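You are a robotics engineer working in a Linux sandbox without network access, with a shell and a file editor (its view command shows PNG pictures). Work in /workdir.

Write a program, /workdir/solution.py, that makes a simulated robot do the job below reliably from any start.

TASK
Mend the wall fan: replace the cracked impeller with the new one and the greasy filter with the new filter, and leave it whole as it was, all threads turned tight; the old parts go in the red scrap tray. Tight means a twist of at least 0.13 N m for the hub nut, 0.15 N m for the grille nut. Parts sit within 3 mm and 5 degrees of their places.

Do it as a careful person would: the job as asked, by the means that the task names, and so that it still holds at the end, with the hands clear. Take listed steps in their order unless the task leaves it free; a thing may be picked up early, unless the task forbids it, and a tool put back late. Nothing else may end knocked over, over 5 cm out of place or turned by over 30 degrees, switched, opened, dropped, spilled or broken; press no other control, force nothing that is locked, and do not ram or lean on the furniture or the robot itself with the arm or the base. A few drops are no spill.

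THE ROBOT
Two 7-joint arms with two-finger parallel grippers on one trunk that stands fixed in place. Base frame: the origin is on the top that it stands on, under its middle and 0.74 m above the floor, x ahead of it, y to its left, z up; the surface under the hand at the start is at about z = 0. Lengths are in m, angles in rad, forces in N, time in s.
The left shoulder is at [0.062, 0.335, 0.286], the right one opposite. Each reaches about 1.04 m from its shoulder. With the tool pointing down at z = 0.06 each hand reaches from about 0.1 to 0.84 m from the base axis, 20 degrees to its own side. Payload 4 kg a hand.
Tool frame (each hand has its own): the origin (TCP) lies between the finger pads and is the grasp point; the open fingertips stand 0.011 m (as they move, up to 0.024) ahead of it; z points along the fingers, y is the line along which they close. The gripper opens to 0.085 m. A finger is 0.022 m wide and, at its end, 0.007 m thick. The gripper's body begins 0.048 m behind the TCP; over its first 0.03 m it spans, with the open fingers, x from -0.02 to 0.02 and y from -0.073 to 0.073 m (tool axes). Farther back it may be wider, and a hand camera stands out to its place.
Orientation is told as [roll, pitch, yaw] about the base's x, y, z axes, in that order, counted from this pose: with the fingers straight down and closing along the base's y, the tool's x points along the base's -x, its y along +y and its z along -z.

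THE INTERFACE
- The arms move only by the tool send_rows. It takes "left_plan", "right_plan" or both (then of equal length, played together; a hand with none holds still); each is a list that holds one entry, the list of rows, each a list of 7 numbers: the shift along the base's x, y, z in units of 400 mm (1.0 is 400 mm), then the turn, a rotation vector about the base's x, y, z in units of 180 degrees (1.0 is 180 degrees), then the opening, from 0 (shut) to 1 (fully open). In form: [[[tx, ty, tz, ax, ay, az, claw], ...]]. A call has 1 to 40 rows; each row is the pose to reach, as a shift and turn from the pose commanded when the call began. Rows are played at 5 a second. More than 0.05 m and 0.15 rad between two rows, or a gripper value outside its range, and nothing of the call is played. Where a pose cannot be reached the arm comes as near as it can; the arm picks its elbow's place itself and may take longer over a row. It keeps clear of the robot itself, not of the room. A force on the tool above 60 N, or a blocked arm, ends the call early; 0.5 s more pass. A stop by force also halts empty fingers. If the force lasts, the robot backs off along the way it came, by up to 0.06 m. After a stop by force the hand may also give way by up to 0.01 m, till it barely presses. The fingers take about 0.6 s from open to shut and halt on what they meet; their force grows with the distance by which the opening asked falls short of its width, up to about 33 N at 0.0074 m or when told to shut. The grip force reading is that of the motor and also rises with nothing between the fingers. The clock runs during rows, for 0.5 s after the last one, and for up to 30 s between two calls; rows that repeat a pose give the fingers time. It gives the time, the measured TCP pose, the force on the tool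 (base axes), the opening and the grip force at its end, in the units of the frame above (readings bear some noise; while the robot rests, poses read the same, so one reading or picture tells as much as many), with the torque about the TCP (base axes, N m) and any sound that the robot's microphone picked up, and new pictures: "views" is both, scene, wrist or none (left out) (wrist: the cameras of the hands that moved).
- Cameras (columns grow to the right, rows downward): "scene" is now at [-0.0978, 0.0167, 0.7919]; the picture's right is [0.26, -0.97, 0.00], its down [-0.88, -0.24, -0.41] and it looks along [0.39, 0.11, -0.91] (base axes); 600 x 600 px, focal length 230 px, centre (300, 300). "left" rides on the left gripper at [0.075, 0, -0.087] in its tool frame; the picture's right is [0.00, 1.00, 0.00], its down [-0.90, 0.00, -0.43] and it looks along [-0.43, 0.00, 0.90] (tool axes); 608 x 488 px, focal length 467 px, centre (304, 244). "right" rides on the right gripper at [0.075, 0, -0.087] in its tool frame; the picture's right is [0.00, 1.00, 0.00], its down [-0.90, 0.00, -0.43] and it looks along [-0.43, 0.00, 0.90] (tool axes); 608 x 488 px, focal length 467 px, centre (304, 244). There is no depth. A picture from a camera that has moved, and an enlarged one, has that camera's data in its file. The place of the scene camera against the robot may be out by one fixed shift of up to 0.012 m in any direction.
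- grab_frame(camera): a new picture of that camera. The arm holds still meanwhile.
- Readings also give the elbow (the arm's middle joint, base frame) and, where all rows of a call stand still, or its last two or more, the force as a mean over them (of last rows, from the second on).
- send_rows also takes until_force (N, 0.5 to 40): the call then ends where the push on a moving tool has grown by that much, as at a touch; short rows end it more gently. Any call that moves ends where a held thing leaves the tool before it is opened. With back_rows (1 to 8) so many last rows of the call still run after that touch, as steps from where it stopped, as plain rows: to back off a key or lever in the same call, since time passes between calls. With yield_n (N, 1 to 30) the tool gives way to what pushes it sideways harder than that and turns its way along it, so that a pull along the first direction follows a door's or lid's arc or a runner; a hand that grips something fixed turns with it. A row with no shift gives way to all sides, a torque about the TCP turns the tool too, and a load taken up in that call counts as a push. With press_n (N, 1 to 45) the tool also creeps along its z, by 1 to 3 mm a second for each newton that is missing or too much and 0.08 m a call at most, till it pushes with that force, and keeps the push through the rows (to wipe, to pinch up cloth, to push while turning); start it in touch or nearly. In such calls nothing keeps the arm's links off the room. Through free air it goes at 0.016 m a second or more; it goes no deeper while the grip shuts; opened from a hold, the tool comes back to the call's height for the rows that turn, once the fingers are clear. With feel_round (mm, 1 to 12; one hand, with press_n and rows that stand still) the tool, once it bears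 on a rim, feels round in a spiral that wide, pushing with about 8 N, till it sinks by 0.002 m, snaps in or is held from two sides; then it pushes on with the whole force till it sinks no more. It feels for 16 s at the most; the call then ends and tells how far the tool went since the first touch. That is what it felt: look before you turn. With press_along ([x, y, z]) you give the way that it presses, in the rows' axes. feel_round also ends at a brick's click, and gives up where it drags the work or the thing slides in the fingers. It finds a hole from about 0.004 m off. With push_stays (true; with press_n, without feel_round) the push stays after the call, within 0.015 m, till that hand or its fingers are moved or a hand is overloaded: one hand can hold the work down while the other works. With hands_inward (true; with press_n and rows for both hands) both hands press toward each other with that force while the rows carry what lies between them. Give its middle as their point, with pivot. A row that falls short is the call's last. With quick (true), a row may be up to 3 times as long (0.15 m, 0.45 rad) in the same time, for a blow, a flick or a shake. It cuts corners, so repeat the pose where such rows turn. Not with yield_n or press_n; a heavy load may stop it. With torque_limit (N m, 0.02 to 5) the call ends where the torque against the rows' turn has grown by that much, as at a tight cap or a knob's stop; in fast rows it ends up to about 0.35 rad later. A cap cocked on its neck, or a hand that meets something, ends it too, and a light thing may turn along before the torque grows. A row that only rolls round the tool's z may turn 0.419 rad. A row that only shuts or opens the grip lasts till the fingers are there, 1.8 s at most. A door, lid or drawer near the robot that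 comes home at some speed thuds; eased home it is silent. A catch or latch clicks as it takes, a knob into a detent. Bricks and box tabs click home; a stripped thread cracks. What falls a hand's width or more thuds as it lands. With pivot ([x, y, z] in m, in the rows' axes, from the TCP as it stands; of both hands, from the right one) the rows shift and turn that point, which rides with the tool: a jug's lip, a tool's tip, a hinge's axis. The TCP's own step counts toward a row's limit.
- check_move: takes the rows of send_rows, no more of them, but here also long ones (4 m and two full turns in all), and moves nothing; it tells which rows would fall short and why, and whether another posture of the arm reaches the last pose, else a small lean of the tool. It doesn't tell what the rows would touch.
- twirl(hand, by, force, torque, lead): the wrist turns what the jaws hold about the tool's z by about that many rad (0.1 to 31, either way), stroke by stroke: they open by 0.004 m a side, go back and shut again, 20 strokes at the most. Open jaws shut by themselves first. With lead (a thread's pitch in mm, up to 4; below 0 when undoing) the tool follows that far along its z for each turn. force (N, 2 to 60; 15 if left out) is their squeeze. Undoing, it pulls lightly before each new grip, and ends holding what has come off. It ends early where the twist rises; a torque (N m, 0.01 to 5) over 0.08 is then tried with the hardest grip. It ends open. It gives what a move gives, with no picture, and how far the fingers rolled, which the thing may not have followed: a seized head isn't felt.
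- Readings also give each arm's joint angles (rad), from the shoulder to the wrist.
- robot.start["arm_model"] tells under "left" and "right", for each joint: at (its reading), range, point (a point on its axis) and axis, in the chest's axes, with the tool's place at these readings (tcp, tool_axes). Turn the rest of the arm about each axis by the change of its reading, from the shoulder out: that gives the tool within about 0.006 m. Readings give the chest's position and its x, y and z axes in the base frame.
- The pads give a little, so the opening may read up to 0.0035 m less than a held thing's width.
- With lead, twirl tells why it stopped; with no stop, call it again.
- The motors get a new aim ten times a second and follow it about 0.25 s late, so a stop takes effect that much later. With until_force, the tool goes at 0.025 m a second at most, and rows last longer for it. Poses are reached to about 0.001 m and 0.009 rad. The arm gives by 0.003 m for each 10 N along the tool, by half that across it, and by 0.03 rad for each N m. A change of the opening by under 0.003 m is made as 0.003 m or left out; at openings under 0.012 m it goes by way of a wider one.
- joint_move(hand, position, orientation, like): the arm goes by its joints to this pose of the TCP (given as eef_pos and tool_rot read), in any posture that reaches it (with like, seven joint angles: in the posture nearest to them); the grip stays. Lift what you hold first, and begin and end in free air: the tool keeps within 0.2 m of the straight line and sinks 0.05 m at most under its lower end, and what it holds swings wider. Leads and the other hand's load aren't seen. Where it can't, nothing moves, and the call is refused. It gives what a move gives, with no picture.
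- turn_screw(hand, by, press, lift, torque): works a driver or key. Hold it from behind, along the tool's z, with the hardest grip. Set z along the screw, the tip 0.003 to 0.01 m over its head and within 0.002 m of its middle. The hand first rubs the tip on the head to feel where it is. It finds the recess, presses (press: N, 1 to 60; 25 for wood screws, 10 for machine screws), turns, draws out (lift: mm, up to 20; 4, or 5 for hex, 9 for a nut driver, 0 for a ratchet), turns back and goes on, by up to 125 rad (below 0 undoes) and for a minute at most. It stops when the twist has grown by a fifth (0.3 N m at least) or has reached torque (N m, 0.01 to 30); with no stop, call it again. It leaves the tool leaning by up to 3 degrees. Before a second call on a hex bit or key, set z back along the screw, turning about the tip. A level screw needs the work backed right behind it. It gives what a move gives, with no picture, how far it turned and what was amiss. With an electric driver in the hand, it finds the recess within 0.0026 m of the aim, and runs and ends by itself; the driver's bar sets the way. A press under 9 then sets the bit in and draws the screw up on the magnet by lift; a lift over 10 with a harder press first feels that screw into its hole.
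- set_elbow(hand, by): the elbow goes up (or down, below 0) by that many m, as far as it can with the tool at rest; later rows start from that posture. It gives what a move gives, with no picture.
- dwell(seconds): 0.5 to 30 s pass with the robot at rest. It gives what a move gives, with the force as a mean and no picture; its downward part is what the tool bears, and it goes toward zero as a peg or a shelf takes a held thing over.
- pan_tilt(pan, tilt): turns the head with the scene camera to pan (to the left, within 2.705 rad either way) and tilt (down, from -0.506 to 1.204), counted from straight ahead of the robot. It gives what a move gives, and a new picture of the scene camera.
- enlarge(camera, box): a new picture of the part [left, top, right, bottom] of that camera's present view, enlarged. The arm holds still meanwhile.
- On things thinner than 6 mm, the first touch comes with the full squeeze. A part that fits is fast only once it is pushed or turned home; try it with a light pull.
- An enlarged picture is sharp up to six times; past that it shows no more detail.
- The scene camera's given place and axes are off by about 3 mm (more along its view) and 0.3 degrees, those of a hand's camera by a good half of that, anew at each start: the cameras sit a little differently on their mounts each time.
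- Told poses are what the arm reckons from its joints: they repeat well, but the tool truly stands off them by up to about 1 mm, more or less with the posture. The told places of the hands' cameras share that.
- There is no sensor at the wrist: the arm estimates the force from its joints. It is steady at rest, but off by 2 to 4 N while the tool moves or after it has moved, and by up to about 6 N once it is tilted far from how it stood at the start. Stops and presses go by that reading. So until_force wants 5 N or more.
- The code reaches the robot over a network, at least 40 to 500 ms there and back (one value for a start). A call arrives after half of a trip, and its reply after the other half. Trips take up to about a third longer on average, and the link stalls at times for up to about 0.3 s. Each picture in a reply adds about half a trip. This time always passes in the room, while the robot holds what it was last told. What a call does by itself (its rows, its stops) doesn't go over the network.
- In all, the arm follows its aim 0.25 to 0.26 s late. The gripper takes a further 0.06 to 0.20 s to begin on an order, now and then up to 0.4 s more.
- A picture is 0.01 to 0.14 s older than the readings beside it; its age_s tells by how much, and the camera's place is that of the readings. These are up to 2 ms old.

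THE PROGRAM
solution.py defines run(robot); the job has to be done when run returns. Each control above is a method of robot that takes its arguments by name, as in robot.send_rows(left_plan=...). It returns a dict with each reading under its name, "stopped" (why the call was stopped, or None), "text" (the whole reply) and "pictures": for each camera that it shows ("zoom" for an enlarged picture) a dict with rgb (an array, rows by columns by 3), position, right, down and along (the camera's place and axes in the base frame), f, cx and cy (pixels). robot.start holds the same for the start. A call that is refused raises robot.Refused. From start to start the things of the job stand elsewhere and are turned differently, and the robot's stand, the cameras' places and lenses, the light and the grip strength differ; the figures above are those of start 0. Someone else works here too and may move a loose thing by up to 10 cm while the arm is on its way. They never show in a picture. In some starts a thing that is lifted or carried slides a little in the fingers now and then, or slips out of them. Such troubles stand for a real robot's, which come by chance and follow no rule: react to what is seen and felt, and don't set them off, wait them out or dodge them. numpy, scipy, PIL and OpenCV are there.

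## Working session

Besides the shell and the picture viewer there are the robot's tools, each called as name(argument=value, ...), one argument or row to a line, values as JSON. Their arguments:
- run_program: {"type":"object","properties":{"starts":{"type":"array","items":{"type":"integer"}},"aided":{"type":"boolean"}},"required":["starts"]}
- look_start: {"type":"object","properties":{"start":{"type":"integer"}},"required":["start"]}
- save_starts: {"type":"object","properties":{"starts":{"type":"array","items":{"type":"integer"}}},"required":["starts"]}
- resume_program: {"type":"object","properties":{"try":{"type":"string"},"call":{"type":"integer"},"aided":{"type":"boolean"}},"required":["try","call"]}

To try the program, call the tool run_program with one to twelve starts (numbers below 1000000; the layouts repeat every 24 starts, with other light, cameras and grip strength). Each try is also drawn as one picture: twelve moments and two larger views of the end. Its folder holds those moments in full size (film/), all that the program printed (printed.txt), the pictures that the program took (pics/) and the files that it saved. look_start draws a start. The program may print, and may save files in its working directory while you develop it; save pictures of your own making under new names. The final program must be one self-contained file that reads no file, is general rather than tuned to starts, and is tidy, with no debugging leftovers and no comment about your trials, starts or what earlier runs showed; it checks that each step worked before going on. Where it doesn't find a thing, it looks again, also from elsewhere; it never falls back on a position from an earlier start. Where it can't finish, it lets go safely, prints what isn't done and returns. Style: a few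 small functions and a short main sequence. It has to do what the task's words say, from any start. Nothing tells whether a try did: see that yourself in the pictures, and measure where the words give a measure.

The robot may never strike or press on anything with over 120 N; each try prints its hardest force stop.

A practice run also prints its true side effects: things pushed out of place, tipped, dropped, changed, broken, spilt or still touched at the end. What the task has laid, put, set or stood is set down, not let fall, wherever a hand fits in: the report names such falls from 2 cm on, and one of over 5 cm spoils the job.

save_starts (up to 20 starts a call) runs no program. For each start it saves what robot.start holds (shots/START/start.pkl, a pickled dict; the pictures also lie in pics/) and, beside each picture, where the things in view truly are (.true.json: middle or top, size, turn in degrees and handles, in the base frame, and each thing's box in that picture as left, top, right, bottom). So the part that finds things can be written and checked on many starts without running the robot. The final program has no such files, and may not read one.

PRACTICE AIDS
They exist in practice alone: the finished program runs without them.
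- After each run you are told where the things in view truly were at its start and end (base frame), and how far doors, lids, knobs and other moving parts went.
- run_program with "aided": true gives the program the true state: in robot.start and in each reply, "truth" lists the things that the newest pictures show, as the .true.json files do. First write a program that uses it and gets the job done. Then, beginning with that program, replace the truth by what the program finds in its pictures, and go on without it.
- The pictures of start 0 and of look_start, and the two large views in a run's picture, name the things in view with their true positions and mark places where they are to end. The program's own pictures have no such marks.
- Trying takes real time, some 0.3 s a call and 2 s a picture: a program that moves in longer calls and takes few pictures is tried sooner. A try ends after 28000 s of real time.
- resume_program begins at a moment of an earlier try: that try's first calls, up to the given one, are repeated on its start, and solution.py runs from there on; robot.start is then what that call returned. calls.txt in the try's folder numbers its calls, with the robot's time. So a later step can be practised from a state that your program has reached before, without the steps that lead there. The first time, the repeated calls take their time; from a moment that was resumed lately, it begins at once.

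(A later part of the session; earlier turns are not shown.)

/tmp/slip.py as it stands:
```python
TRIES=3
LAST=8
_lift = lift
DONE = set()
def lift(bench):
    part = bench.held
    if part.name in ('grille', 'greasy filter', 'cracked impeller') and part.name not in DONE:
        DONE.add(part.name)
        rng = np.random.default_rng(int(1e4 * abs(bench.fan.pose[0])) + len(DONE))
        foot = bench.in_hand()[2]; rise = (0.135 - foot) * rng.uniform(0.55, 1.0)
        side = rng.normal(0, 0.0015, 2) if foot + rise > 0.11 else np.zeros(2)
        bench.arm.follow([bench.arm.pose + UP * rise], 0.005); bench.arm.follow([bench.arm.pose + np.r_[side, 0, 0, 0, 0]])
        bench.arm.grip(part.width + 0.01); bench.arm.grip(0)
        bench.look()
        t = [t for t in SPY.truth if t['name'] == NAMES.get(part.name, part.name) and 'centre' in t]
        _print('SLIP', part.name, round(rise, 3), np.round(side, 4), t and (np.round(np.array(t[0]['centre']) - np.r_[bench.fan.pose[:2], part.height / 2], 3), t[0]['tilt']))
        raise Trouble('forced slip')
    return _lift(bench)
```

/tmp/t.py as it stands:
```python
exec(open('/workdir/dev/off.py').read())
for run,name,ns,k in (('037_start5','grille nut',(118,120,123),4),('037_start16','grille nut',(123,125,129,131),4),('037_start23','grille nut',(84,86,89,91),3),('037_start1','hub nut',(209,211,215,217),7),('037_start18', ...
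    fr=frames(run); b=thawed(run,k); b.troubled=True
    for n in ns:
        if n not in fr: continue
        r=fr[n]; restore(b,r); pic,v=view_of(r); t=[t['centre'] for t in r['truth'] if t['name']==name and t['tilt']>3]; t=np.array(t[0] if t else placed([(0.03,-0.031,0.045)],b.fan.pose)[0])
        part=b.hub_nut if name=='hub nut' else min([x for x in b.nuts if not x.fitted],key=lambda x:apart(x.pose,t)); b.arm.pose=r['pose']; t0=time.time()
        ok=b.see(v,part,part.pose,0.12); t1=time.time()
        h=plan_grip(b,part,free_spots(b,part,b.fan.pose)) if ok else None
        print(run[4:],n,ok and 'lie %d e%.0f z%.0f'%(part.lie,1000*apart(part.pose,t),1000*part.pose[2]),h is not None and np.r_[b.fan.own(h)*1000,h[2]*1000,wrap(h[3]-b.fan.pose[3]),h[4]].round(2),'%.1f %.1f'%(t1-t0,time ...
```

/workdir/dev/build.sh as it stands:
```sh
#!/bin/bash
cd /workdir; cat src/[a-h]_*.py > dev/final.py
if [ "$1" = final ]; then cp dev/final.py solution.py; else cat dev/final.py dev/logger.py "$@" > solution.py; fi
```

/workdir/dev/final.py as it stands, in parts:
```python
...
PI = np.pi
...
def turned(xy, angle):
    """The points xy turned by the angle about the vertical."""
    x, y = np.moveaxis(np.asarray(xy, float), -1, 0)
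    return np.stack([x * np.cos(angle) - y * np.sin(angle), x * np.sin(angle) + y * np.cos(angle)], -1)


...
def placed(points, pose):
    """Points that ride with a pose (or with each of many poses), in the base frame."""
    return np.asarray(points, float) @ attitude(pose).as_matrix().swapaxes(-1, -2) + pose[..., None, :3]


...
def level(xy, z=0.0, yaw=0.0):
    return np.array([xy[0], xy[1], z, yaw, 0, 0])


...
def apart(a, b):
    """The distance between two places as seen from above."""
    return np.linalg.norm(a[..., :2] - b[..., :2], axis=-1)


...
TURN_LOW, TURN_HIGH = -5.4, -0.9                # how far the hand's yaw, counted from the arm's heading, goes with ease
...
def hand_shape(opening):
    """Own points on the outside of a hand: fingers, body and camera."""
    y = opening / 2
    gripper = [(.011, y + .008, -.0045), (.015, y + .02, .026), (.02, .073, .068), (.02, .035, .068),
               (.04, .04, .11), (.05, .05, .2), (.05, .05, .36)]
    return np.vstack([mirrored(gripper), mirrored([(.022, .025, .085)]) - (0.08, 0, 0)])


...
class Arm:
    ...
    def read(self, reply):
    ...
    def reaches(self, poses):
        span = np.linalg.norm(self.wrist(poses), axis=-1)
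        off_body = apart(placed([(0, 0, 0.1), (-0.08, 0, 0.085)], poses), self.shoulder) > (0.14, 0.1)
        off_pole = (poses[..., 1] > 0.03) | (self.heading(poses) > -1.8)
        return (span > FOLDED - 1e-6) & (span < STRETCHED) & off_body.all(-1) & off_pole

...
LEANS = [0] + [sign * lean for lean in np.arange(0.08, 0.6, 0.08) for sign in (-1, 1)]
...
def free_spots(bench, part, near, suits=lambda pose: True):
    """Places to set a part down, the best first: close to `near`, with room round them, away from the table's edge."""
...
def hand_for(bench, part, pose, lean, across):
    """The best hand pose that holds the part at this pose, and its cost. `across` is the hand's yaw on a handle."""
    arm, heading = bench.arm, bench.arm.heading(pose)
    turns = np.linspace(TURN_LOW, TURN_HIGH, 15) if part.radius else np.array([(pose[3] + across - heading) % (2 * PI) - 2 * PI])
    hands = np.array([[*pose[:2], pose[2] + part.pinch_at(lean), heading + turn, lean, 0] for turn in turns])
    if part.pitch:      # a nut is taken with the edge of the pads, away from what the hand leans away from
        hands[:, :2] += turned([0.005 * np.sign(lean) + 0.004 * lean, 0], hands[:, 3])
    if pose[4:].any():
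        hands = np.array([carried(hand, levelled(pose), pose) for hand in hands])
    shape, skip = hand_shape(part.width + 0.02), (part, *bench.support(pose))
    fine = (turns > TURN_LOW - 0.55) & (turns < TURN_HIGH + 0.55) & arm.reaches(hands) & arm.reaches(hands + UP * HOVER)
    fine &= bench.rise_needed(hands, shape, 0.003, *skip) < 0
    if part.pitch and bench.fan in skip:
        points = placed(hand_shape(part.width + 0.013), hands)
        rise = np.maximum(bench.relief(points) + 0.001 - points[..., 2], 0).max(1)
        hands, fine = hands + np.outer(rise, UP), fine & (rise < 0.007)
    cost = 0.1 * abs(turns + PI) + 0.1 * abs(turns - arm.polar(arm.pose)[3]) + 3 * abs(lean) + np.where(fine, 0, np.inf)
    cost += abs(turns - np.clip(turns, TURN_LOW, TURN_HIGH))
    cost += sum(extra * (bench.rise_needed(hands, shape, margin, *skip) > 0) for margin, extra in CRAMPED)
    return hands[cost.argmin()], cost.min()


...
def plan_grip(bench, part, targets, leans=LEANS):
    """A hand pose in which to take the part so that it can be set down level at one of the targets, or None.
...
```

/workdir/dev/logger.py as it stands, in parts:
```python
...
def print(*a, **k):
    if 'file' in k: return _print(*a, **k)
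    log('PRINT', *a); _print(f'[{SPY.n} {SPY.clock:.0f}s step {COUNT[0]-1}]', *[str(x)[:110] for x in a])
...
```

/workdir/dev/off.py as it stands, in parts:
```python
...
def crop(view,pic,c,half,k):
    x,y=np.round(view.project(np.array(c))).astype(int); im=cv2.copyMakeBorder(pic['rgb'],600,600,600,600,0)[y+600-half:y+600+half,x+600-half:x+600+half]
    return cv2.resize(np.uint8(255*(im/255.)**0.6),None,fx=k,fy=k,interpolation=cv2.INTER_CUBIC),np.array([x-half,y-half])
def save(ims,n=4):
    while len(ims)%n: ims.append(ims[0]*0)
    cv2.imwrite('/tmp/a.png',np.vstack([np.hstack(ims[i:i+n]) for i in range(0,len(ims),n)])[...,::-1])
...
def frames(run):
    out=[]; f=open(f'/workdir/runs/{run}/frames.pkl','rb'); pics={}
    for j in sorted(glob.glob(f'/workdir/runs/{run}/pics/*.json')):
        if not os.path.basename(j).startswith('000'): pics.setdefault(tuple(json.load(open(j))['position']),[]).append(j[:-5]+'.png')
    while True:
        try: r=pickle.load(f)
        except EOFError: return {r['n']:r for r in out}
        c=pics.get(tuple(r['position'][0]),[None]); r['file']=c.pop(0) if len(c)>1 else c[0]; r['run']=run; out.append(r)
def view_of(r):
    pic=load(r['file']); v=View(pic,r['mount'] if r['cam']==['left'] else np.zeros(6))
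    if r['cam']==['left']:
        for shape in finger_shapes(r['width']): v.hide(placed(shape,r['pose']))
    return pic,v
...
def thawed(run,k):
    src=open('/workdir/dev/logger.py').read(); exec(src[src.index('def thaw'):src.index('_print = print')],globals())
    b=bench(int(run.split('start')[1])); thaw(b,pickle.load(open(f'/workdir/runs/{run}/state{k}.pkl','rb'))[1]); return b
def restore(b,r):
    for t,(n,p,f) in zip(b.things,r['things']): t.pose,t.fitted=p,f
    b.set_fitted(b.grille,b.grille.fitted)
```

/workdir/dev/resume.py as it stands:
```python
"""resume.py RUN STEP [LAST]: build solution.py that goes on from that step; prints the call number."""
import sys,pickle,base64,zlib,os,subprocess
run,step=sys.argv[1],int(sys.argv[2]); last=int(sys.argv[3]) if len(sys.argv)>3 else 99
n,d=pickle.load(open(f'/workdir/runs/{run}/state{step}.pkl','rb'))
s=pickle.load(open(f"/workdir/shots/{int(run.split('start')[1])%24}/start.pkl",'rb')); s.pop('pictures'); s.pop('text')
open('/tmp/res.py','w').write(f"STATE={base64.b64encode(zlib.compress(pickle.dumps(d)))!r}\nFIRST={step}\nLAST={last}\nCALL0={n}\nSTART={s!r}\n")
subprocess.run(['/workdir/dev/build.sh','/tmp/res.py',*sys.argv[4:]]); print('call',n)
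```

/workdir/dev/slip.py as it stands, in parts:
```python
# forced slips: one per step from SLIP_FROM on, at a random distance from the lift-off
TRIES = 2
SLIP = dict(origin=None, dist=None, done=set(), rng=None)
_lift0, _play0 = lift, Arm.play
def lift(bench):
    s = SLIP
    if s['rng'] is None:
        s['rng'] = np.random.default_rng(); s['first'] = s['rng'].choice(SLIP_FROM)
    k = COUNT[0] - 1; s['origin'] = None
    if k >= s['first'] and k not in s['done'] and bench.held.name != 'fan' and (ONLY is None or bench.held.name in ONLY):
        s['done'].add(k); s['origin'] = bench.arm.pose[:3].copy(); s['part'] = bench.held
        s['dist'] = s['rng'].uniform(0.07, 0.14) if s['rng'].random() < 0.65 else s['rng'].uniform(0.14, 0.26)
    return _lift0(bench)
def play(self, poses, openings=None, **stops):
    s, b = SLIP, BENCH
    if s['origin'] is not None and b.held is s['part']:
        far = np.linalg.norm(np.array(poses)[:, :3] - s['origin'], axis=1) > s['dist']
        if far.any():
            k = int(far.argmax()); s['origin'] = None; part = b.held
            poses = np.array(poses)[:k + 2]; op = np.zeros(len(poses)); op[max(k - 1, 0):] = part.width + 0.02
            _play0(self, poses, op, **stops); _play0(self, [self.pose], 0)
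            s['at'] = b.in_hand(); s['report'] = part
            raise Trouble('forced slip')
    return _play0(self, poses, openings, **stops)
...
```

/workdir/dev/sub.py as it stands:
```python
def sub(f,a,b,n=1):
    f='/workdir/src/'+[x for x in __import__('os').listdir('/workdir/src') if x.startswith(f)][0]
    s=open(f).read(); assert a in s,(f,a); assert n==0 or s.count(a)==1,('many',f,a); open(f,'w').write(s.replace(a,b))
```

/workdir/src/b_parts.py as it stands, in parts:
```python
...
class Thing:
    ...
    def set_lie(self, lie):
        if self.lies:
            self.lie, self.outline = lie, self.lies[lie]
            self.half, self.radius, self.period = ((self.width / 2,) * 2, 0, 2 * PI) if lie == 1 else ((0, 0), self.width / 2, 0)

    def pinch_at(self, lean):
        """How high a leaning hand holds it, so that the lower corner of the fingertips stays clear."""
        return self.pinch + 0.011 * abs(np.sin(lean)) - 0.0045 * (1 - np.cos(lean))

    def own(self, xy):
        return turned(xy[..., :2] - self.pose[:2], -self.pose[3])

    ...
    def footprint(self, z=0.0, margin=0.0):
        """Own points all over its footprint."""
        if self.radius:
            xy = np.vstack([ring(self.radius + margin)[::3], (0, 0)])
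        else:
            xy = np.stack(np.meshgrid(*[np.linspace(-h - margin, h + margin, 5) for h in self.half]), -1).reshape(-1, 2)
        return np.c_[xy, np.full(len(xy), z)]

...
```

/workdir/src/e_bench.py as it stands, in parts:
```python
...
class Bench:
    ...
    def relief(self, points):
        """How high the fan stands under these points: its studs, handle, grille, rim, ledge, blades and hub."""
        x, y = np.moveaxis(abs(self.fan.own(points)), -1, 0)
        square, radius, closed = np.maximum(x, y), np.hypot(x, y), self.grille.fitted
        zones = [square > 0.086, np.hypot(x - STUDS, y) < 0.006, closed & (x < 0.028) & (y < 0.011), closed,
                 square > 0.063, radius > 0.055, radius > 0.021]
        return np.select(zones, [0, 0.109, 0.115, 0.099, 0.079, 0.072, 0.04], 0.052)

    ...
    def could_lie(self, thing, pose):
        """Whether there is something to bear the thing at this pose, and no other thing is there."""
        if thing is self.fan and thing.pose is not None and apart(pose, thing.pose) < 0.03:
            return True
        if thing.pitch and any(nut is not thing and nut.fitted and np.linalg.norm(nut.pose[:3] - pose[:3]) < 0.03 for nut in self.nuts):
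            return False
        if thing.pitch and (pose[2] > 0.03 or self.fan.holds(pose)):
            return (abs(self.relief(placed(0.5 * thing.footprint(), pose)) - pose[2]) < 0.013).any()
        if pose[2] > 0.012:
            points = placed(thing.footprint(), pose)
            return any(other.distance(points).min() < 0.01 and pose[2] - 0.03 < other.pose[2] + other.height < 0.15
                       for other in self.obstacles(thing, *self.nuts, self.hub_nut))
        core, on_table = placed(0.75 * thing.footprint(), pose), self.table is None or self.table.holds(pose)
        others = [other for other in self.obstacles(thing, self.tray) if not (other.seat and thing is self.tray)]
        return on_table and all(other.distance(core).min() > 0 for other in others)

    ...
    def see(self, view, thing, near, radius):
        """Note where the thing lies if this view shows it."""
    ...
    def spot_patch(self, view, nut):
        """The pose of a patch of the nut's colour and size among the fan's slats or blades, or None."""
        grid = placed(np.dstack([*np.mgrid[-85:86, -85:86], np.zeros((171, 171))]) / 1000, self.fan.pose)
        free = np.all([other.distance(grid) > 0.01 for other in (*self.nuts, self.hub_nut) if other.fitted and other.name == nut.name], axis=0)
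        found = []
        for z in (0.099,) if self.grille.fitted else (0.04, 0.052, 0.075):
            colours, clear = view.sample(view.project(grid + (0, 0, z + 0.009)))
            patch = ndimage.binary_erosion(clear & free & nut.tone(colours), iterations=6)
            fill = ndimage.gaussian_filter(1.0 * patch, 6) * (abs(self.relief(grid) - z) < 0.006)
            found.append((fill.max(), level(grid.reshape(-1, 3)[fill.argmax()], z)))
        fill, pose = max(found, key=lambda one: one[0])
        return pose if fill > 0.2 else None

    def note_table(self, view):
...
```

```bash
cd /workdir; cat > /tmp/t2.py <<'E'
exec(open('/workdir/dev/off.py').read())
run='037_start18'; fr=frames(run); b=thawed(run,7); r=fr[206]; restore(b,r); part=b.hub_nut; part.set_lie(2); b.arm.pose=r['pose']
part.pose=level(placed([(0.0304,-0.0304,0)],b.fan.pose)[0],0.04); rad=b.fan.pose[3]-PI/4
for op in (0.013,0.009):
 for lean in (0.16,0.32,0.48,0.56):
  for sh in (0.006,0.007,0.008,0.009):
    out=''
    for d in np.arange(-0.32,0.33,0.08):
        h=np.array([*part.pose[:2],0.04+part.pinch_at(lean),rad+PI+d,lean,0]); h[:2]+=turned([sh,0],h[3])
        pts=placed(hand_shape(part.width+op),h); rise=b.relief(pts)+0.001-pts[:,2]; out+=' %3.0f/%d'%(rise.max()*1000,rise.argmax()//4)
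    print(op,lean,sh,out)
E
python3 /tmp/t2.py
```

```text
0.013 0.16 0.006   27/0  27/0  27/0  27/0  27/0  27/0  27/0  27/0  27/0
0.013 0.16 0.007   27/0  27/0  27/0  27/0  -1/0  27/0  27/0  27/0  27/0
0.013 0.16 0.008   27/0  27/0  27/0  27/0  -1/0  27/0  27/0  27/0  27/0
0.013 0.16 0.009   27/0  27/0  27/0  -1/0  -1/0  -1/0  27/0  27/0  27/0
0.013 0.32 0.006   24/0  24/0  24/0  24/0  24/0  24/0  24/0  24/0  24/0
0.013 0.32 0.007   24/0  24/0  24/0  24/0  24/0  24/0  24/0  24/0  24/0
0.013 0.32 0.008   24/0  24/0  24/0  24/0  -1/0  24/0  24/0  24/0  24/0
0.013 0.32 0.009   24/0  24/0  24/0  24/0  -1/0  24/0  24/0  24/0  24/0
0.013 0.48 0.006   21/0  21/0  21/0  21/0  21/0  21/0  21/0  21/0  21/0
0.013 0.48 0.007   21/0  21/0  21/0  21/0  21/0  21/0  21/0  21/0  21/0
0.013 0.48 0.008   21/0  21/0  21/0  21/0  -1/0  21/0  21/0  21/0  21/0
0.013 0.48 0.009   21/0  21/0  21/0  21/0  -1/0  21/0  21/0  21/0  21/0
0.013 0.56 0.006   19/0  19/0  19/0  19/0  19/0  19/0  19/0  19/0  19/0
0.013 0.56 0.007   19/0  19/0  19/0  19/0  19/0  19/0  19/0  19/0  19/0
0.013 0.56 0.008   19/0  19/0  19/0  19/0  -1/0  19/0  19/0  19/0  19/0
0.013 0.56 0.009   19/0  19/0  19/0  19/0  -1/0  19/0  19/0  19/0  19/0
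0.009 0.16 0.006   27/0  27/0  27/0  27/0  -1/0  27/0  27/0  27/0  27/0
0.009 0.16 0.007   27/0  27/0  27/0  27/0  -1/0  27/0  27/0  27/0  27/0
0.009 0.16 0.008   27/0  27/0  27/0  -1/0  -1/0  -1/0  27/0  27/0  27/0
0.009 0.16 0.009   27/0  27/0  27/0  -1/0  -1/0  -1/0  27/0  27/0  27/0
0.009 0.32 0.006   24/0  24/0  24/0  24/0  24/0  24/0  24/0  24/0  24/0
0.009 0.32 0.007   24/0  24/0  24/0  24/0  -1/0  24/0  24/0  24/0  24/0
0.009 0.32 0.008   24/0  24/0  24/0  -1/0  -1/0  -1/0  24/0  24/0  24/0
0.009 0.32 0.009   24/0  24/0  24/0  -1/0  -1/0  -1/0  24/0  24/0  24/0
0.009 0.48 0.006   21/0  21/0  21/0  21/0  21/0  21/0  21/0  21/0  21/0
0.009 0.48 0.007   21/0  21/0  21/0  21/0  -1/0  21/0  21/0  21/0  21/0
0.009 0.48 0.008   21/0  21/0  21/0  -1/0  -1/0  -1/0  21/0  21/0  21/0
0.009 0.48 0.009   21/0  21/0  21/0  -1/0  -1/0  -1/0  21/0  21/0  21/0
0.009 0.56 0.006   19/0  19/0  19/0  19/0  -1/0  19/0  19/0  19/0  19/0
0.009 0.56 0.007   19/0  19/0  19/0  19/0  -1/0  19/0  19/0  19/0  19/0
0.009 0.56 0.008   19/0  19/0  19/0  -1/0  -1/0  -1/0  19/0  19/0  19/0
0.009 0.56 0.009   19/0  19/0  19/0  -1/0  -1/0  -1/0  19/0  19/0  19/0
```

```bash
cd /workdir; cat > /tmp/e.py <<'E'
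import sys; sys.path.insert(0,'dev')
from sub import sub
sub('e','''        return pose if fill > 0.2 else None
''','''        if pose[2] < 0.05:      # the fingers have no room next to the duct's wall; their edge will do
            pose[:2] += (self.fan.pose - pose)[:2] * max(0, 1 - 0.038 / apart(pose, self.fan.pose))
        return pose if fill > 0.2 else None
''')
sub('f',"points = placed(hand_shape(part.width + 0.013), hands)","points = placed(np.vstack([hand_shape(part.width + gap) for gap in (0.013, -0.016)]), hands)")
s=open('dev/slip.py').read()
s=s.replace("s['dist'] = s['rng'].uniform(0.07, 0.14) if s['rng'].random() < 0.65 else s['rng'].uniform(0.14, 0.26)","s['dist'] = s['rng'].uniform(*SLIP_AT)")
s=s.replace("TRIES = 2","TRIES = 4")+"\nSLIP_AT = (0.02, 0.14)\n"
open('dev/slip.py','w').write(s)
E
python3 /tmp/e.py; dev/build.sh final; python3 /tmp/t.py | tail -12; printf 'SLIP_FROM = [7]\nSLIP_AT = (0.04, 0.09)\n' > /tmp/x.py; python3 dev/resume.py 037_start2 7 7 dev/slip.py /tmp/x.py
```

```text
start23 84 lie 2 e4 z99 [ -5.84 -24.32 106.36   1.6   -0.08] 1.4 0.5
start23 86 lie 2 e3 z99 [ -7.88 -24.32 106.36   1.59  -0.08] 1.4 0.5
start23 89 lie 2 e2 z99 [ -8.89 -25.32 106.36   1.59  -0.08] 1.6 0.5
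start23 91 lie 2 e2 z99 [ -8.89 -25.32 106.36   1.59  -0.08] 1.7 0.4
start1 209 lie 2 e6 z75 [-70.    5.   84.5   1.1   0. ] 2.8 0.2
start1 211 lie 2 e7 z75 [-68.     4.    84.5    1.11   0.  ] 2.7 0.2
start1 215 lie 0 e0 z98 [-72.67  -0.29 104.76  -0.5    0.  ] 2.8 0.2
start1 217 lie 0 e0 z100 [-73.17  -0.65 106.33   0.79   0.  ] 2.8 0.1
start18 201 False False 2.9 0.0
start18 203 False False 2.9 0.0
start18 206 lie 2 e7 z40 [ 23.02 -23.31  47.36   2.16   0.08] 2.7 0.7
start18 208 lie 2 e7 z40 [ 22.99 -23.34  47.36   2.16   0.08] 2.7 0.6
call 163
```

resume_program(
  try="037_start2",
  call=163,
  aided=true,
)

```text
start 2: the program ran to its end; ended at 856 s after 63 calls; force stops 0; side effects: wf spinner is still touched; picture: runs/049_start2/film.png
truly, at the start (base frame, m): fan housing middle [0.287, 0.478, 0.055], turned -126.0 degrees; new impeller middle [0.374, 0.281, 0.012], turned -76.0 degrees; new filter middle [0.248, 0.046, 0.011], turned -160.0 degrees; fan grille middle [0.287, 0.478, 0.097], turned -126.0 degrees; grille nut middle [0.331, 0.538, 0.107], turned -126.0 degrees; grille nut middle [0.244, 0.418, 0.107], turned -126.0 degrees; greasy filter middle [0.287, 0.478, 0.083], turned -126.0 degrees; red scrap tray top [0.566, 0.481, 0.004], turned -135.0 degrees; leaflet middle [0.6, 0.217, 0.133], turned -135.0 degrees; red scrap tray middle [0.566, 0.481, 0.013], turned -135.0 degrees
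truly, at the end (base frame, m): fan housing middle [0.283, 0.487, 0.055], turned -81.0 degrees; new impeller middle [0.374, 0.281, 0.012], turned -76.0 degrees; new filter middle [0.248, 0.046, 0.011], turned -160.0 degrees; fan grille middle [0.46, 0.676, 0.018], turned -135.0 degrees; hub nut middle [0.279, 0.442, 0.042], turned -74.0 degrees; grille nut middle [0.361, -0.065, 0.008], turned -158.0 degrees; grille nut middle [0.281, 0.196, 0.008], turned -91.0 degrees; cracked impeller middle [0.283, 0.486, 0.041], turned -72.0 degrees; greasy filter middle [0.521, 0.435, 0.015], turned -135.0 degrees; red scrap tray top [0.566, 0.481, 0.004], turned -135.0 degrees; red scrap tray middle [0.566, 0.481, 0.013], turned -135.0 degrees; leaflet middle [0.6, 0.217, 0.133], turned -135.0 degrees
[199 step 7] Trouble: there is nothing between the fingers
[210 step 7] Trouble: there is nothing between the fingers
[218 step 7] Trouble: there is nothing between the fingers
[226 step 7] Trouble: there is nothing between the fingers
[226 step 8] Not done: take off the hub nut; scrap the cracked impeller;
```

```bash
cd /workdir; awk '/> lift/{f=1} f' runs/049*/log.txt | cut -c1-175 | sed -n 1,42p; cat > /tmp/t2.py <<'E'
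exec(open('/workdir/dev/off.py').read())
run='049_start2'; fr=frames(run); ims=[]
for n in [n for n in sorted(fr) if n>199][:6]:
    r=fr[n]; pic,v=view_of(r); ims.append(crop(v,pic,[0.279,0.452,0.05],110,2)[0])
save(ims,3)
E
dev/build.sh final; python3 /tmp/t2.py
```

```text
[ 193  775.4]   > lift 
[ 194  779.2]     . send_ left_=14 until=10 (282.0 486.7 161.0 | -0.749 -0.004 -0.002) f [-0.2, -1.5, -1.7] tz -0.05 w 0.0261 el [ 0.13  0.18  0.87  2.28 -0.2   0.76 -1.52] 
[ 195  781.1]   . joint  (281.9 487.0 160.8 | -0.749 -0.004 -0.002) f [-0.8, -1.5, -1.0] tz -0.21 w 0.0261 el [-0.21  0.14  0.47  2.27 -0.1   0.75 -1.65] 
[ 196  783.0]   . joint  (281.8 486.7 161.5 | -0.749 -0.002 -0.002) f [-0.5, -1.4, -1.7] tz -0.21 w 0.0261 el [-0.59  0.14  0.04  2.26 -0.01  0.75 -1.76] 
[ 196  783.0] > set_down  
[ 196  783.0]   > travel  (279.8 -85.9 21.2 | -3.595 -0.002 -0.004)
[ 197  784.3]     . send_ left_=1 (282.6 487.3 166.1 | -0.749 -0.002 -0.002) f [-1.0, -1.7, -2.1] tz -0.2 w 0.0261 el [-0.59  0.13  0.04  2.25 -0.01  0.76 -1.76] 
[ 198  785.4]     . send_ left_=2 (255.2 434.7 165.6 | -0.963 0.000 0.000) f [-1.0, 0.0, 0.3] tz -0.13 w 0.0461 el [-0.52  0.02 -0.02  2.38  0.    0.74 -1.68] heard: thud
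[ 199  786.7]     . send_ left_=1 (255.5 435.3 165.4 | -0.962 -0.002 -0.002) f [-1.0, 0.2, 0.1] tz -0.12 w 0.0 el [-0.52  0.02 -0.02  2.37 -0.    0.74 -1.68] 
[ 199  786.7]     ! travel Trouble('there is nothing between the fingers')
[ 199  786.7]   ! set_down Trouble('there is nothing between the fingers')
[ 199  786.7] PRINT Trouble: there is nothing between the fingers
[ 199  786.7] > let_go 
[ 200  787.7]   . send_ left_=1 (255.5 435.3 165.4 | -0.962 -0.002 -0.002) f [-0.7, 0.1, 0.3] tz -0.12 w 0.0119 el [-0.52  0.02 -0.02  2.37 -0.    0.74 -1.68] 
[ 201  788.6]   . send_ left_=1 (255.3 435.2 190.3 | -0.962 -0.002 -0.002) f [-1.3, -1.3, -0.3] tz -0.16 w 0.0119 el [-0.52 -0.04 -0.02  2.32 -0.    0.86 -1.68] 
[ 201  788.6]   > hover  (255.4 434.0 0.0 | 1.516 0.000 0.000) 0.2 -1.433
[ 201  788.6]     > travel  (244.5 450.7 200.0 | -0.967 0.000 0.000) 0.07
[ 202  789.9]       . send_ left_=2 (244.3 451.5 219.8 | -0.962 -0.004 0.000) f [-0.7, -1.8, -1.5] tz -0.23 w 0.0708 el [-0.56 -0.1   0.03  2.26  0.    0.98 -1.59] 
[ 202  789.9]   > find  hub nut
[ 203  789.9]     < spot_fallen hub nut lie 2 r0.120 [0.59, 0.59, 0.42, 0.42, 0.34, 0.34] (274.7 448.8 40.0 | 0.000 0.000 0.000) ERR (-0.3 7.8 4.0) yaw -0.0 tilt 107 2.4s
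[ 203  789.9] > pick  hub nut 
[ 203  789.9]   > approach  hub nut 
[ 203  789.9]     > travel  (275.4 454.0 137.4 | -1.701 -0.080 0.000) 0.059
[ 204  798.1]       . send_ left_=7 (276.2 455.2 165.2 | -1.707 -0.077 0.000) f [-1.0, -1.3, -0.8] tz -0.09 w 0.0589 el [-0.59  0.12  0.01  2.27 -0.08  0.8  -0.78] 
[ 204  798.1]     > find  hub nut
[ 205  798.1]       < spot_fallen hub nut lie 0 r0.120 [0.6, 0.6, 0.47, 0.47, 0.35, 0.35] (276.5 446.8 46.9 | 0.000 0.000 0.000) ERR (1.5 5.8 10.9) yaw -0.0 tilt 107 2.2s
[ 206  803.3]     . send_ left_=1 (277.5 453.3 165.5 | -1.705 -0.077 0.000) f [-1.3, -0.9, -0.6] tz -0.02 w 0.0389 el [-0.59  0.12  0.    2.27 -0.08  0.8  -0.78] 
[ 207  804.2]     . send_ left_=1 (277.7 453.4 165.4 | -1.714 -0.089 0.000) f [-0.7, -1.0, -0.7] tz -0.01 w 0.0389 el [-0.6   0.13  0.01  2.26 -0.09  0.81 -0.76] 
[ 208  808.6]     . send_ left_=19 until=7 (276.6 453.9 74.6 | -1.714 -0.073 0.002) f [-0.5, -0.7, 0.1] tz -0.02 w 0.0389 el [-0.6   0.37 -0.01  2.41 -0.13  0.41 -0.71] 
[ 208  808.6]     < lower goal (277.3 452.1 54.3 | -1.712 -0.080 0.000) height 0.4 0.0s
[ 209  808.6]     < spot hub nut z0.047 r0.005 [0.5] (276.9 449.4 45.1 | 0.000 0.000 0.000) ERR (1.9 8.4 9.1) yaw -0.0 tilt 107 0.0s
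[ 209  808.6]   > take_hold  hub nut
[ 210  810.2]     . send_ left_=1 (278.8 458.1 80.0 | -1.711 -0.065 0.005) f [-2.9, 6.8, 12.5] tz -0.1 w 0.0 el [-0.6   0.36  0.    2.4  -0.12  0.43 -0.72] 
[ 210  810.2]     ! take_hold Trouble('there is nothing between the fingers')
[ 210  810.2]   ! pick Trouble('there is nothing between the fingers')
[ 210  810.2] PRINT Trouble: there is nothing between the fingers
[ 210  810.2] > let_go 
[ 211  812.4]   . send_ left_=1 (278.9 458.4 80.5 | -1.713 -0.066 0.005) f [-0.8, -1.6, -1.4] tz 0.0 w 0.0119 el [-0.6   0.36  0.    2.4  -0.12  0.43 -0.72] 
[ 212  813.8]   . send_ left_=3 (276.4 453.7 184.0 | -1.712 -0.070 0.000) f [-0.2, -0.2, -1.5] tz -0.1 w 0.0119 el [-0.56  0.07  0.04  2.24 -0.07  0.88 -0.79] 
[ 212  813.8] > pick  hub nut 
[ 212  813.8]   > approach  hub nut 
[ 212  813.8]     > travel  (277.6 454.6 142.4 | -1.703 -0.080 0.000) 0.059
```

View /tmp/a.png

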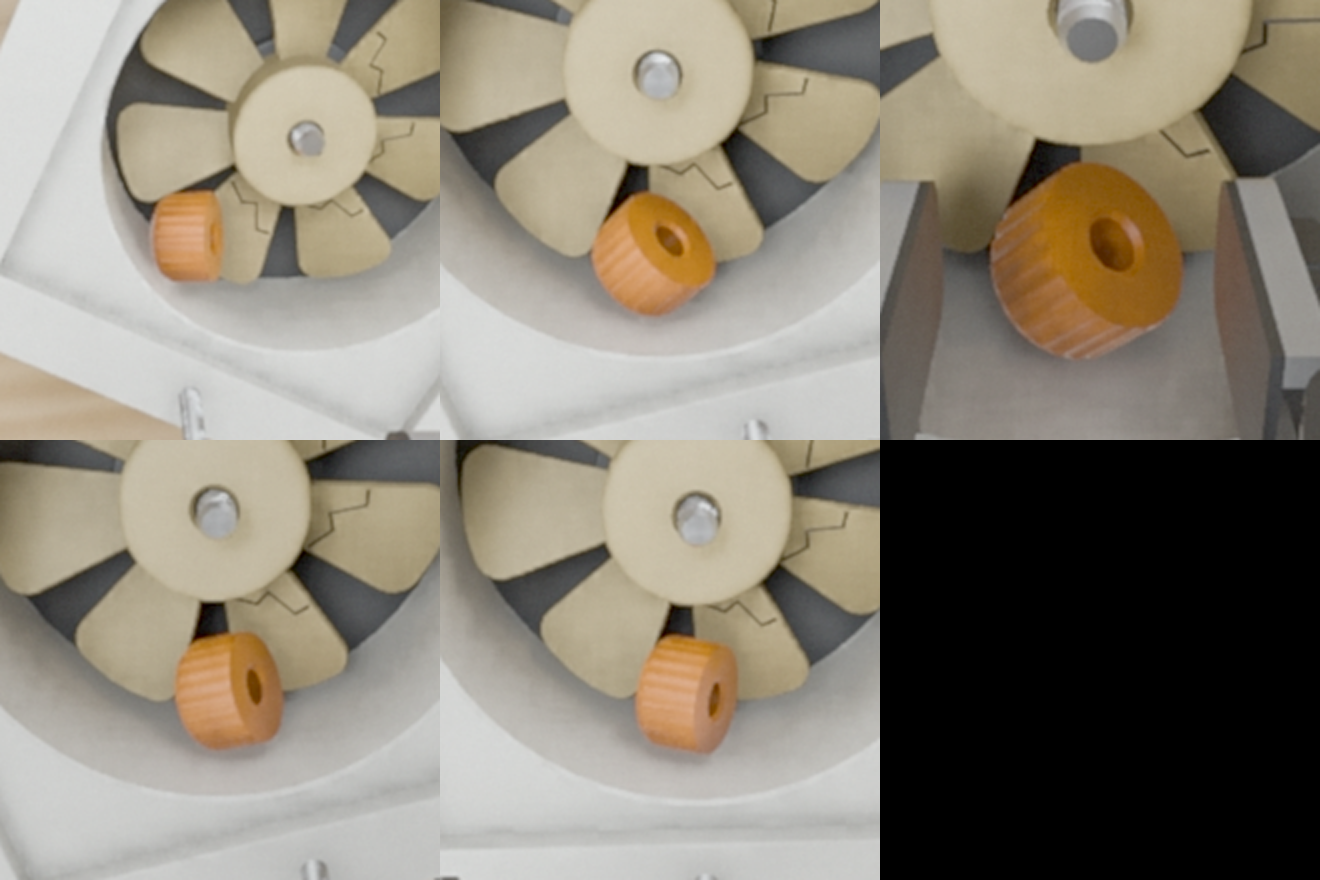

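```bash
cd /workdir; cat > /tmp/e.py <<'E'
import sys; sys.path.insert(0,'dev')
from sub import sub
sub('e',"            return (abs(self.relief(placed(0.5 * thing.footprint(), pose)) - pose[2]) < 0.013).any()",
"            under = self.relief(placed(0.5 * thing.footprint(), pose))\n            return ((abs(under - pose[2]) < 0.013) & (under > 0.05)).any()")
sub('e',"0.079, 0.072, 0.04], 0.052)","0.079, 0.072, 0.038], 0.052)")
sub('e',"else (0.04, 0.052, 0.075):","else (0.035, 0.052, 0.075):")
sub('e',"1 - 0.038 / apart","1 - 0.04 / apart")
s=open('dev/slip.py').read()
s=s.replace("_play0(self, poses, op, **stops); _play0(self, [self.pose], 0)","_play0(self, poses, op, **stops)\n            with suppress(Trouble): _play0(self, [self.pose], 0)")
open('dev/slip.py','w').write(s)
E
python3 /tmp/e.py; python3 dev/resume.py 037_start2 7 7 dev/slip.py /tmp/x.py
```

```text
call 163
```

resume_program(
  try="037_start2",
  call=163,
  aided=true,
)

```text
start 2: the program ran to its end; ended at 801 s after 49 calls; force stops 0; side effects: none; picture: runs/050_start2/film.png
truly, at the start (base frame, m): fan housing middle [0.287, 0.478, 0.055], turned -126.0 degrees; new impeller middle [0.374, 0.281, 0.012], turned -76.0 degrees; new filter middle [0.248, 0.046, 0.011], turned -160.0 degrees; fan grille middle [0.287, 0.478, 0.097], turned -126.0 degrees; grille nut middle [0.331, 0.538, 0.107], turned -126.0 degrees; grille nut middle [0.244, 0.418, 0.107], turned -126.0 degrees; greasy filter middle [0.287, 0.478, 0.083], turned -126.0 degrees; red scrap tray top [0.566, 0.481, 0.004], turned -135.0 degrees; leaflet middle [0.6, 0.217, 0.133], turned -135.0 degrees; red scrap tray middle [0.566, 0.481, 0.013], turned -135.0 degrees
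truly, at the end (base frame, m): fan housing middle [0.283, 0.487, 0.055], turned -81.0 degrees; new impeller middle [0.374, 0.281, 0.012], turned -76.0 degrees; new filter middle [0.248, 0.046, 0.011], turned -160.0 degrees; fan grille middle [0.46, 0.676, 0.018], turned -135.0 degrees; hub nut middle [0.244, 0.466, 0.041], turned -111.0 degrees; grille nut middle [0.361, -0.065, 0.008], turned -158.0 degrees; grille nut middle [0.281, 0.196, 0.008], turned -91.0 degrees; cracked impeller middle [0.283, 0.486, 0.04], turned -82.0 degrees; greasy filter middle [0.521, 0.435, 0.015], turned -135.0 degrees; red scrap tray top [0.566, 0.481, 0.004], turned -135.0 degrees; red scrap tray middle [0.566, 0.481, 0.013], turned -135.0 degrees
[206 step 7] Trouble: there is no way to grip the hub nut
[209 step 7] Trouble: there is no way to grip the hub nut
[212 step 7] Trouble: there is no way to grip the hub nut
[212 step 8] Not done: take off the hub nut; scrap the cracked impeller;
```

```bash
cd /workdir; awk '/forced slip/{f=1} f' runs/050*/log.txt | grep -v "^\[ *[0-9]* *[0-9.]*\] *\. " | cut -c1-175 | sed -n 3,16p; cat > /tmp/t2.py <<'E'
exec(open('/workdir/dev/off.py').read())
run='050_start2'; fr=frames(run); ims=[]; b=thawed(run,7); b.troubled=True
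for n in [n for n in sorted(fr) if n>199][:3]:
    r=fr[n]; pic,v=view_of(r); ims.append(crop(v,pic,[0.26,0.472,0.05],110,2)[0])
save(ims,3)
restore(b,r); part=b.hub_nut; b.arm.pose=r['pose']; print(b.see(v,part,part.pose,0.12),part.lie,part.pose,b.fan.own(part.pose))
for lean in LEANS[1:9]:
    heading=b.arm.heading(part.pose); out=''
    for turn in np.linspace(TURN_LOW,TURN_HIGH,15):
        h=np.array([*part.pose[:2],part.pose[2]+part.pinch_at(lean),heading+turn,lean,0]); h[:2]+=turned([0.005*np.sign(lean)+0.004*lean,0],h[3])
        pts=placed(np.vstack([hand_shape(part.width+g) for g in (0.013,-0.016)]),h); rise=b.relief(pts)+0.001-pts[:,2]; out+=' %3.0f/%d%s'%(rise.max()*1000,rise.argmax()//4,' ' if b.arm.reaches(h) else 'R')
    print('%.2f'%lean,out)
E
dev/build.sh final; python3 /tmp/t2.py
```

```text
[ 199  779.5] PRINT Trouble: forced slip
[ 199  779.5] > let_go 
[ 201  781.7]   > hover  (256.5 435.6 0.0 | 1.519 0.000 0.000) 0.2 -1.434
[ 201  781.7]     > travel  (245.1 452.0 200.0 | -0.963 0.000 0.000) 0.07
[ 202  782.9]   > find  hub nut
[ 203  782.9]     < spot_fallen hub nut lie 0 r0.120 [0.35, 0.34, 0.34, 0.33, 0.33, 0.32] None 2.0s
[ 203  782.9]     > hover  (256.5 435.6 0.0 | 1.519 0.000 0.000) 0.26 -2
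[ 203  782.9]       > travel  (255.7 455.6 260.0 | -1.529 0.000 0.000) 0.07
[ 205  787.3]     < spot_fallen hub nut lie 2 r0.250 [0.37, 0.34, 0.32, 0.32, 0.32, 0.31] (246.6 469.3 35.0 | 0.000 0.000 0.000) ERR (2.6 3.3 3.0) yaw -0.0 tilt 160 3.7s
[ 205  787.3] SLIP hub nut from (-45.5 34.0 140.2) to ('(-13.5 41.6 41.0)', 160) found (246.6 469.3 35.0 | 0.000 0.000 0.000)
[ 205  787.3] > pick  hub nut 
[ 205  787.3]   > find  hub nut
[ 206  787.3]     < spot_fallen hub nut lie 2 r0.120 [0.27, 0.27, 0.27, 0.25, 0.25, 0.24] (246.6 469.3 35.0 | 0.000 0.000 0.000) ERR (2.6 3.3 3.0) yaw -0.0 tilt 160 2.0s
[ 206  787.3]   > approach  hub nut 
True 2 [0.2466 0.4693 0.035  0.     0.     0.    ] [-0.0107  0.0386]
-0.08   43/0R  43/0R  41/0R  36/0   36/0   34/0   34/0   34/0   34/0   41/0   43/0   43/0   43/0R  43/0R  43/0R
0.08   41/0   43/0   43/0R  43/0R  43/0R  36/0R  36/0R  43/0R  43/0R  43/0R  43/0R  41/0R  41/0R  36/0   36/0 
-0.16   43/0R  43/0R  39/0R  36/0   36/0   32/0   32/0   32/0   32/0   39/0   43/0   43/0   43/0R  43/0R  43/0R
0.16   39/0   43/0   43/0   43/0R  43/0R  36/0R  36/0R  43/0R  43/0R  43/0R  43/0R  39/0R  39/0R  36/0   36/0 
-0.24   43/0R  43/0R  38/0   36/0   36/0   31/0   31/0   31/0   31/0   38/0   43/0   43/0   43/0   43/0R  43/0R
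0.24   38/0   43/0   43/0   43/0R  43/0R  36/0R  36/0R  43/0R  43/0R  43/0R  43/0R  43/0R  38/0   36/0   36/0 
-0.32   43/0R  43/0R  36/0   36/0   36/0   29/0   29/0   29/0   29/0   36/0   43/0   43/0   43/0   43/0R  43/0R
0.32   36/0   43/0   43/0   43/0R  43/0R  36/0R  36/0R  43/0R  43/0R  43/0R  43/0R  43/0R  36/0   36/0   36/0 
```

View /tmp/a.png

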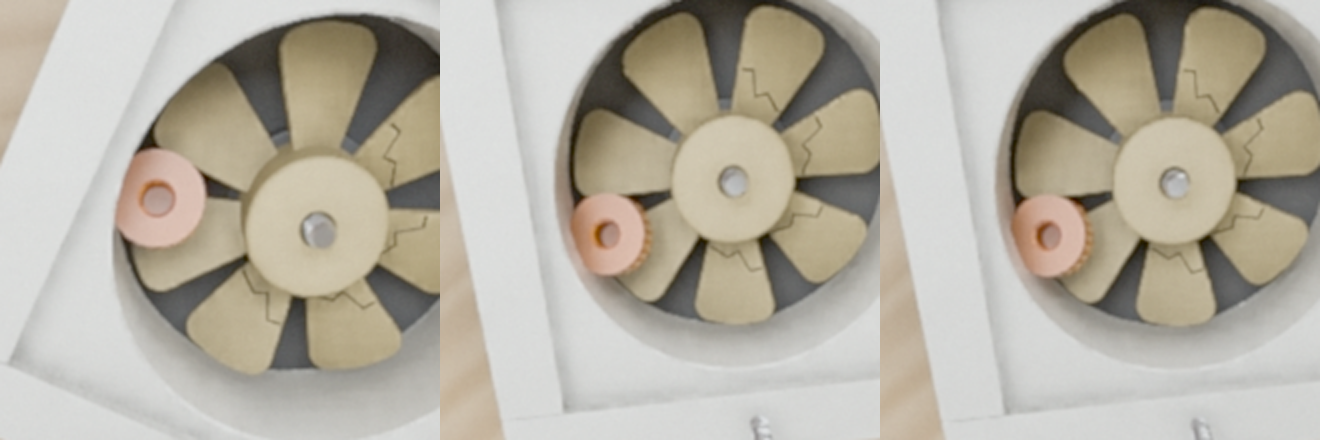

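```bash
cd /workdir; cat > /tmp/e.py <<'E'
import sys; sys.path.insert(0,'dev')
from sub import sub
sub('e',"self.spot_patch(view, part), 2      # its lie is told once it is on the table","self.spot_patch(view, part), 1      # its true lie is told once it is on the table")
sub('e',"ndimage.binary_erosion(clear & free & nut.tone(colours), iterations=6)","ndimage.binary_erosion(ndimage.binary_fill_holes(clear & free & nut.tone(colours)), iterations=6)")
sub('e',"level(grid.reshape(-1, 3)[fill.argmax()], z)))","level(grid.reshape(-1, 3)[fill.argmax()], z, self.fan.pose[3])))")
sub('e','''        if pose[2] < 0.05:      # the fingers have no room next to the duct's wall; their edge will do
            pose[:2] += (self.fan.pose - pose)[:2] * max(0, 1 - 0.04 / apart(pose, self.fan.pose))
''','''        if pose[2] < 0.05:      # in the duct the fingers must shut along the wall, and keep off it
            yaw = np.arctan2(*(pose - self.fan.pose)[1::-1])
            pose = level(self.fan.pose[:2] + turned([min(apart(pose, self.fan.pose), 0.04), 0], yaw), pose[2], yaw)
''')
E
python3 /tmp/e.py; dev/build.sh final; cat > /tmp/t2.py <<'E'
exec(open('/workdir/dev/off.py').read())
for run in ('050_start2','049_start2'):
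  fr=frames(run); b=thawed(run,7); b.troubled=True
  for n in [n for n in sorted(fr) if n>199][:3]:
    r=fr[n]; pic,v=view_of(r); restore(b,r); part=b.hub_nut; b.arm.pose=r['pose']; ok=b.see(v,part,part.pose,0.12); t=time.time()
    h=plan_grip(b,part,free_spots(b,part,b.fan.pose)) if ok else None
    print(n,ok,part.lie,part.pose,h,time.time()-t)
E
python3 /tmp/t2.py; python3 /tmp/t.py | cut -c1-90
```

```text
203 False 0 [0.2565 0.4356 0.     1.5187 0.     0.    ] None 3.337860107421875e-06
205 True 1 [ 0.2466  0.4693  0.035  -2.7138  0.      0.    ] [ 0.2514  0.4715  0.0459 -2.7138 -0.08    0.    ] 2.5213019847869873
206 True 1 [ 0.2466  0.4693  0.035  -2.7138  0.      0.    ] [ 0.2514  0.4715  0.0459 -2.7138 -0.08    0.    ] 2.544086456298828
203 True 1 [ 0.2765  0.4464  0.035  -1.7277  0.      0.    ] [ 0.2774  0.4516  0.0459 -1.7277 -0.08    0.    ] 3.146070718765259
205 True 1 [ 0.276   0.4465  0.035  -1.7415  0.      0.    ] [ 0.2769  0.4517  0.0459 -1.7415 -0.08    0.    ] 3.015580654144287
209 True 1 [ 0.2763  0.4464  0.035  -1.7347  0.      0.    ] [ 0.2771  0.4517  0.0459 -1.7347 -0.08    0.    ] 3.0164875984191895
start5 118 lie 1 e3 z99 [-10.    35.   105.5    1.57   0.  ] 1.5 1.7
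start5 120 lie 2 e1 z99 [-10.27  37.58 105.87   2.03   0.  ] 1.4 0.2
start5 123 lie 2 e1 z99 [-10.11  38.21 105.18   1.07   0.  ] 1.4 0.2
start16 123 lie 1 e2 z99 [-29.   -51.   105.5    1.57   0.  ] 1.5 1.4
start16 125 lie 1 e2 z99 [-30.   -51.   105.5    1.57   0.  ] 1.4 1.4
start16 129 lie 2 e1 z99 [-29.18 -50.32 105.77  -0.13   0.  ] 1.5 0.2
start16 131 lie 1 e2 z99 [-30.   -51.   105.5    1.57   0.  ] 1.4 1.0
start23 84 lie 1 e5 z99 [ -5.   -25.32 106.36   1.57  -0.08] 1.2 1.1
start23 86 lie 1 e3 z99 [ -8.   -24.32 106.36   1.57  -0.08] 1.2 1.1
start23 89 lie 1 e2 z99 [ -9.   -25.32 106.36   1.57  -0.08] 1.4 1.1
start23 91 lie 1 e2 z99 [ -9.   -25.32 106.36   1.57  -0.08] 1.5 1.1
start1 209 lie 1 e10 z75 [-71.     9.    84.5    1.57   0.  ] 2.3 2.9
start1 211 lie 1 e8 z75 [-70.     7.    84.5    1.57   0.  ] 2.2 3.1
start1 215 lie 0 e0 z98 [-72.67  -0.29 104.76  -0.5    0.  ] 2.3 0.2
start1 217 lie 0 e0 z100 [-73.17  -0.65 106.33   0.79   0.  ] 2.2 0.1
start18 201 False False 2.3 0.0
start18 203 False False 2.4 0.0
start18 206 lie 1 e5 z35 [ 24.12 -24.92  45.88   2.34   0.08] 2.3 2.0
start18 208 lie 1 e5 z35 [ 24.09 -24.95  45.88   2.34   0.08] 2.3 1.7
```

```bash
cd /workdir; python3 - <<'E'
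import sys; sys.path.insert(0,'dev')
from sub import sub
sub('b',"(red > 1.3 * green) & (abs((green - blue) - 0.37 * (red - blue)) < 0.13 * (red - blue))","(red > 1.17 * green) & (abs((green - blue) - 0.34 * (red - blue)) < 0.16 * (red - blue))")
E
dev/build.sh final; python3 /tmp/t2.py | head -1; printf 'SLIP_FROM = [7]\nSLIP_AT = (0.04, 0.09)\nTRIES = 6\n' > /tmp/x.py; python3 dev/resume.py 037_start2 7 7 dev/slip.py /tmp/x.py
```

```text
203 True 1 [ 0.2475  0.4675  0.035  -2.6619  0.      0.    ] [ 0.2522  0.4699  0.0459 -2.6619 -0.08    0.    ] 2.637524366378784
call 163
```

resume_program(
  try="037_start2",
  call=163,
  aided=true,
)

```text
start 2: the program ran to its end; ended at 969 s after 123 calls; force stops 0; side effects: none; picture: runs/051_start2/film.png
truly, at the start (base frame, m): fan housing middle [0.287, 0.478, 0.055], turned -126.0 degrees; new impeller middle [0.374, 0.281, 0.012], turned -76.0 degrees; new filter middle [0.248, 0.046, 0.011], turned -160.0 degrees; fan grille middle [0.287, 0.478, 0.097], turned -126.0 degrees; grille nut middle [0.331, 0.538, 0.107], turned -126.0 degrees; grille nut middle [0.244, 0.418, 0.107], turned -126.0 degrees; greasy filter middle [0.287, 0.478, 0.083], turned -126.0 degrees; red scrap tray top [0.566, 0.481, 0.004], turned -135.0 degrees; leaflet middle [0.6, 0.217, 0.133], turned -135.0 degrees; red scrap tray middle [0.566, 0.481, 0.013], turned -135.0 degrees
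truly, at the end (base frame, m): fan housing middle [0.283, 0.487, 0.055], turned -81.0 degrees; new impeller middle [0.374, 0.281, 0.012], turned -76.0 degrees; new filter middle [0.248, 0.046, 0.011], turned -160.0 degrees; fan grille middle [0.46, 0.676, 0.018], turned -135.0 degrees; hub nut middle [0.274, -0.095, 0.009], turned -10.0 degrees; grille nut middle [0.361, -0.065, 0.008], turned -158.0 degrees; grille nut middle [0.281, 0.196, 0.008], turned -91.0 degrees
[203 step 7] Trouble: there is no way to grip the hub nut
[208 step 7] Trouble: there is no way to grip the hub nut
[286 step 16] The fan is mended.
```

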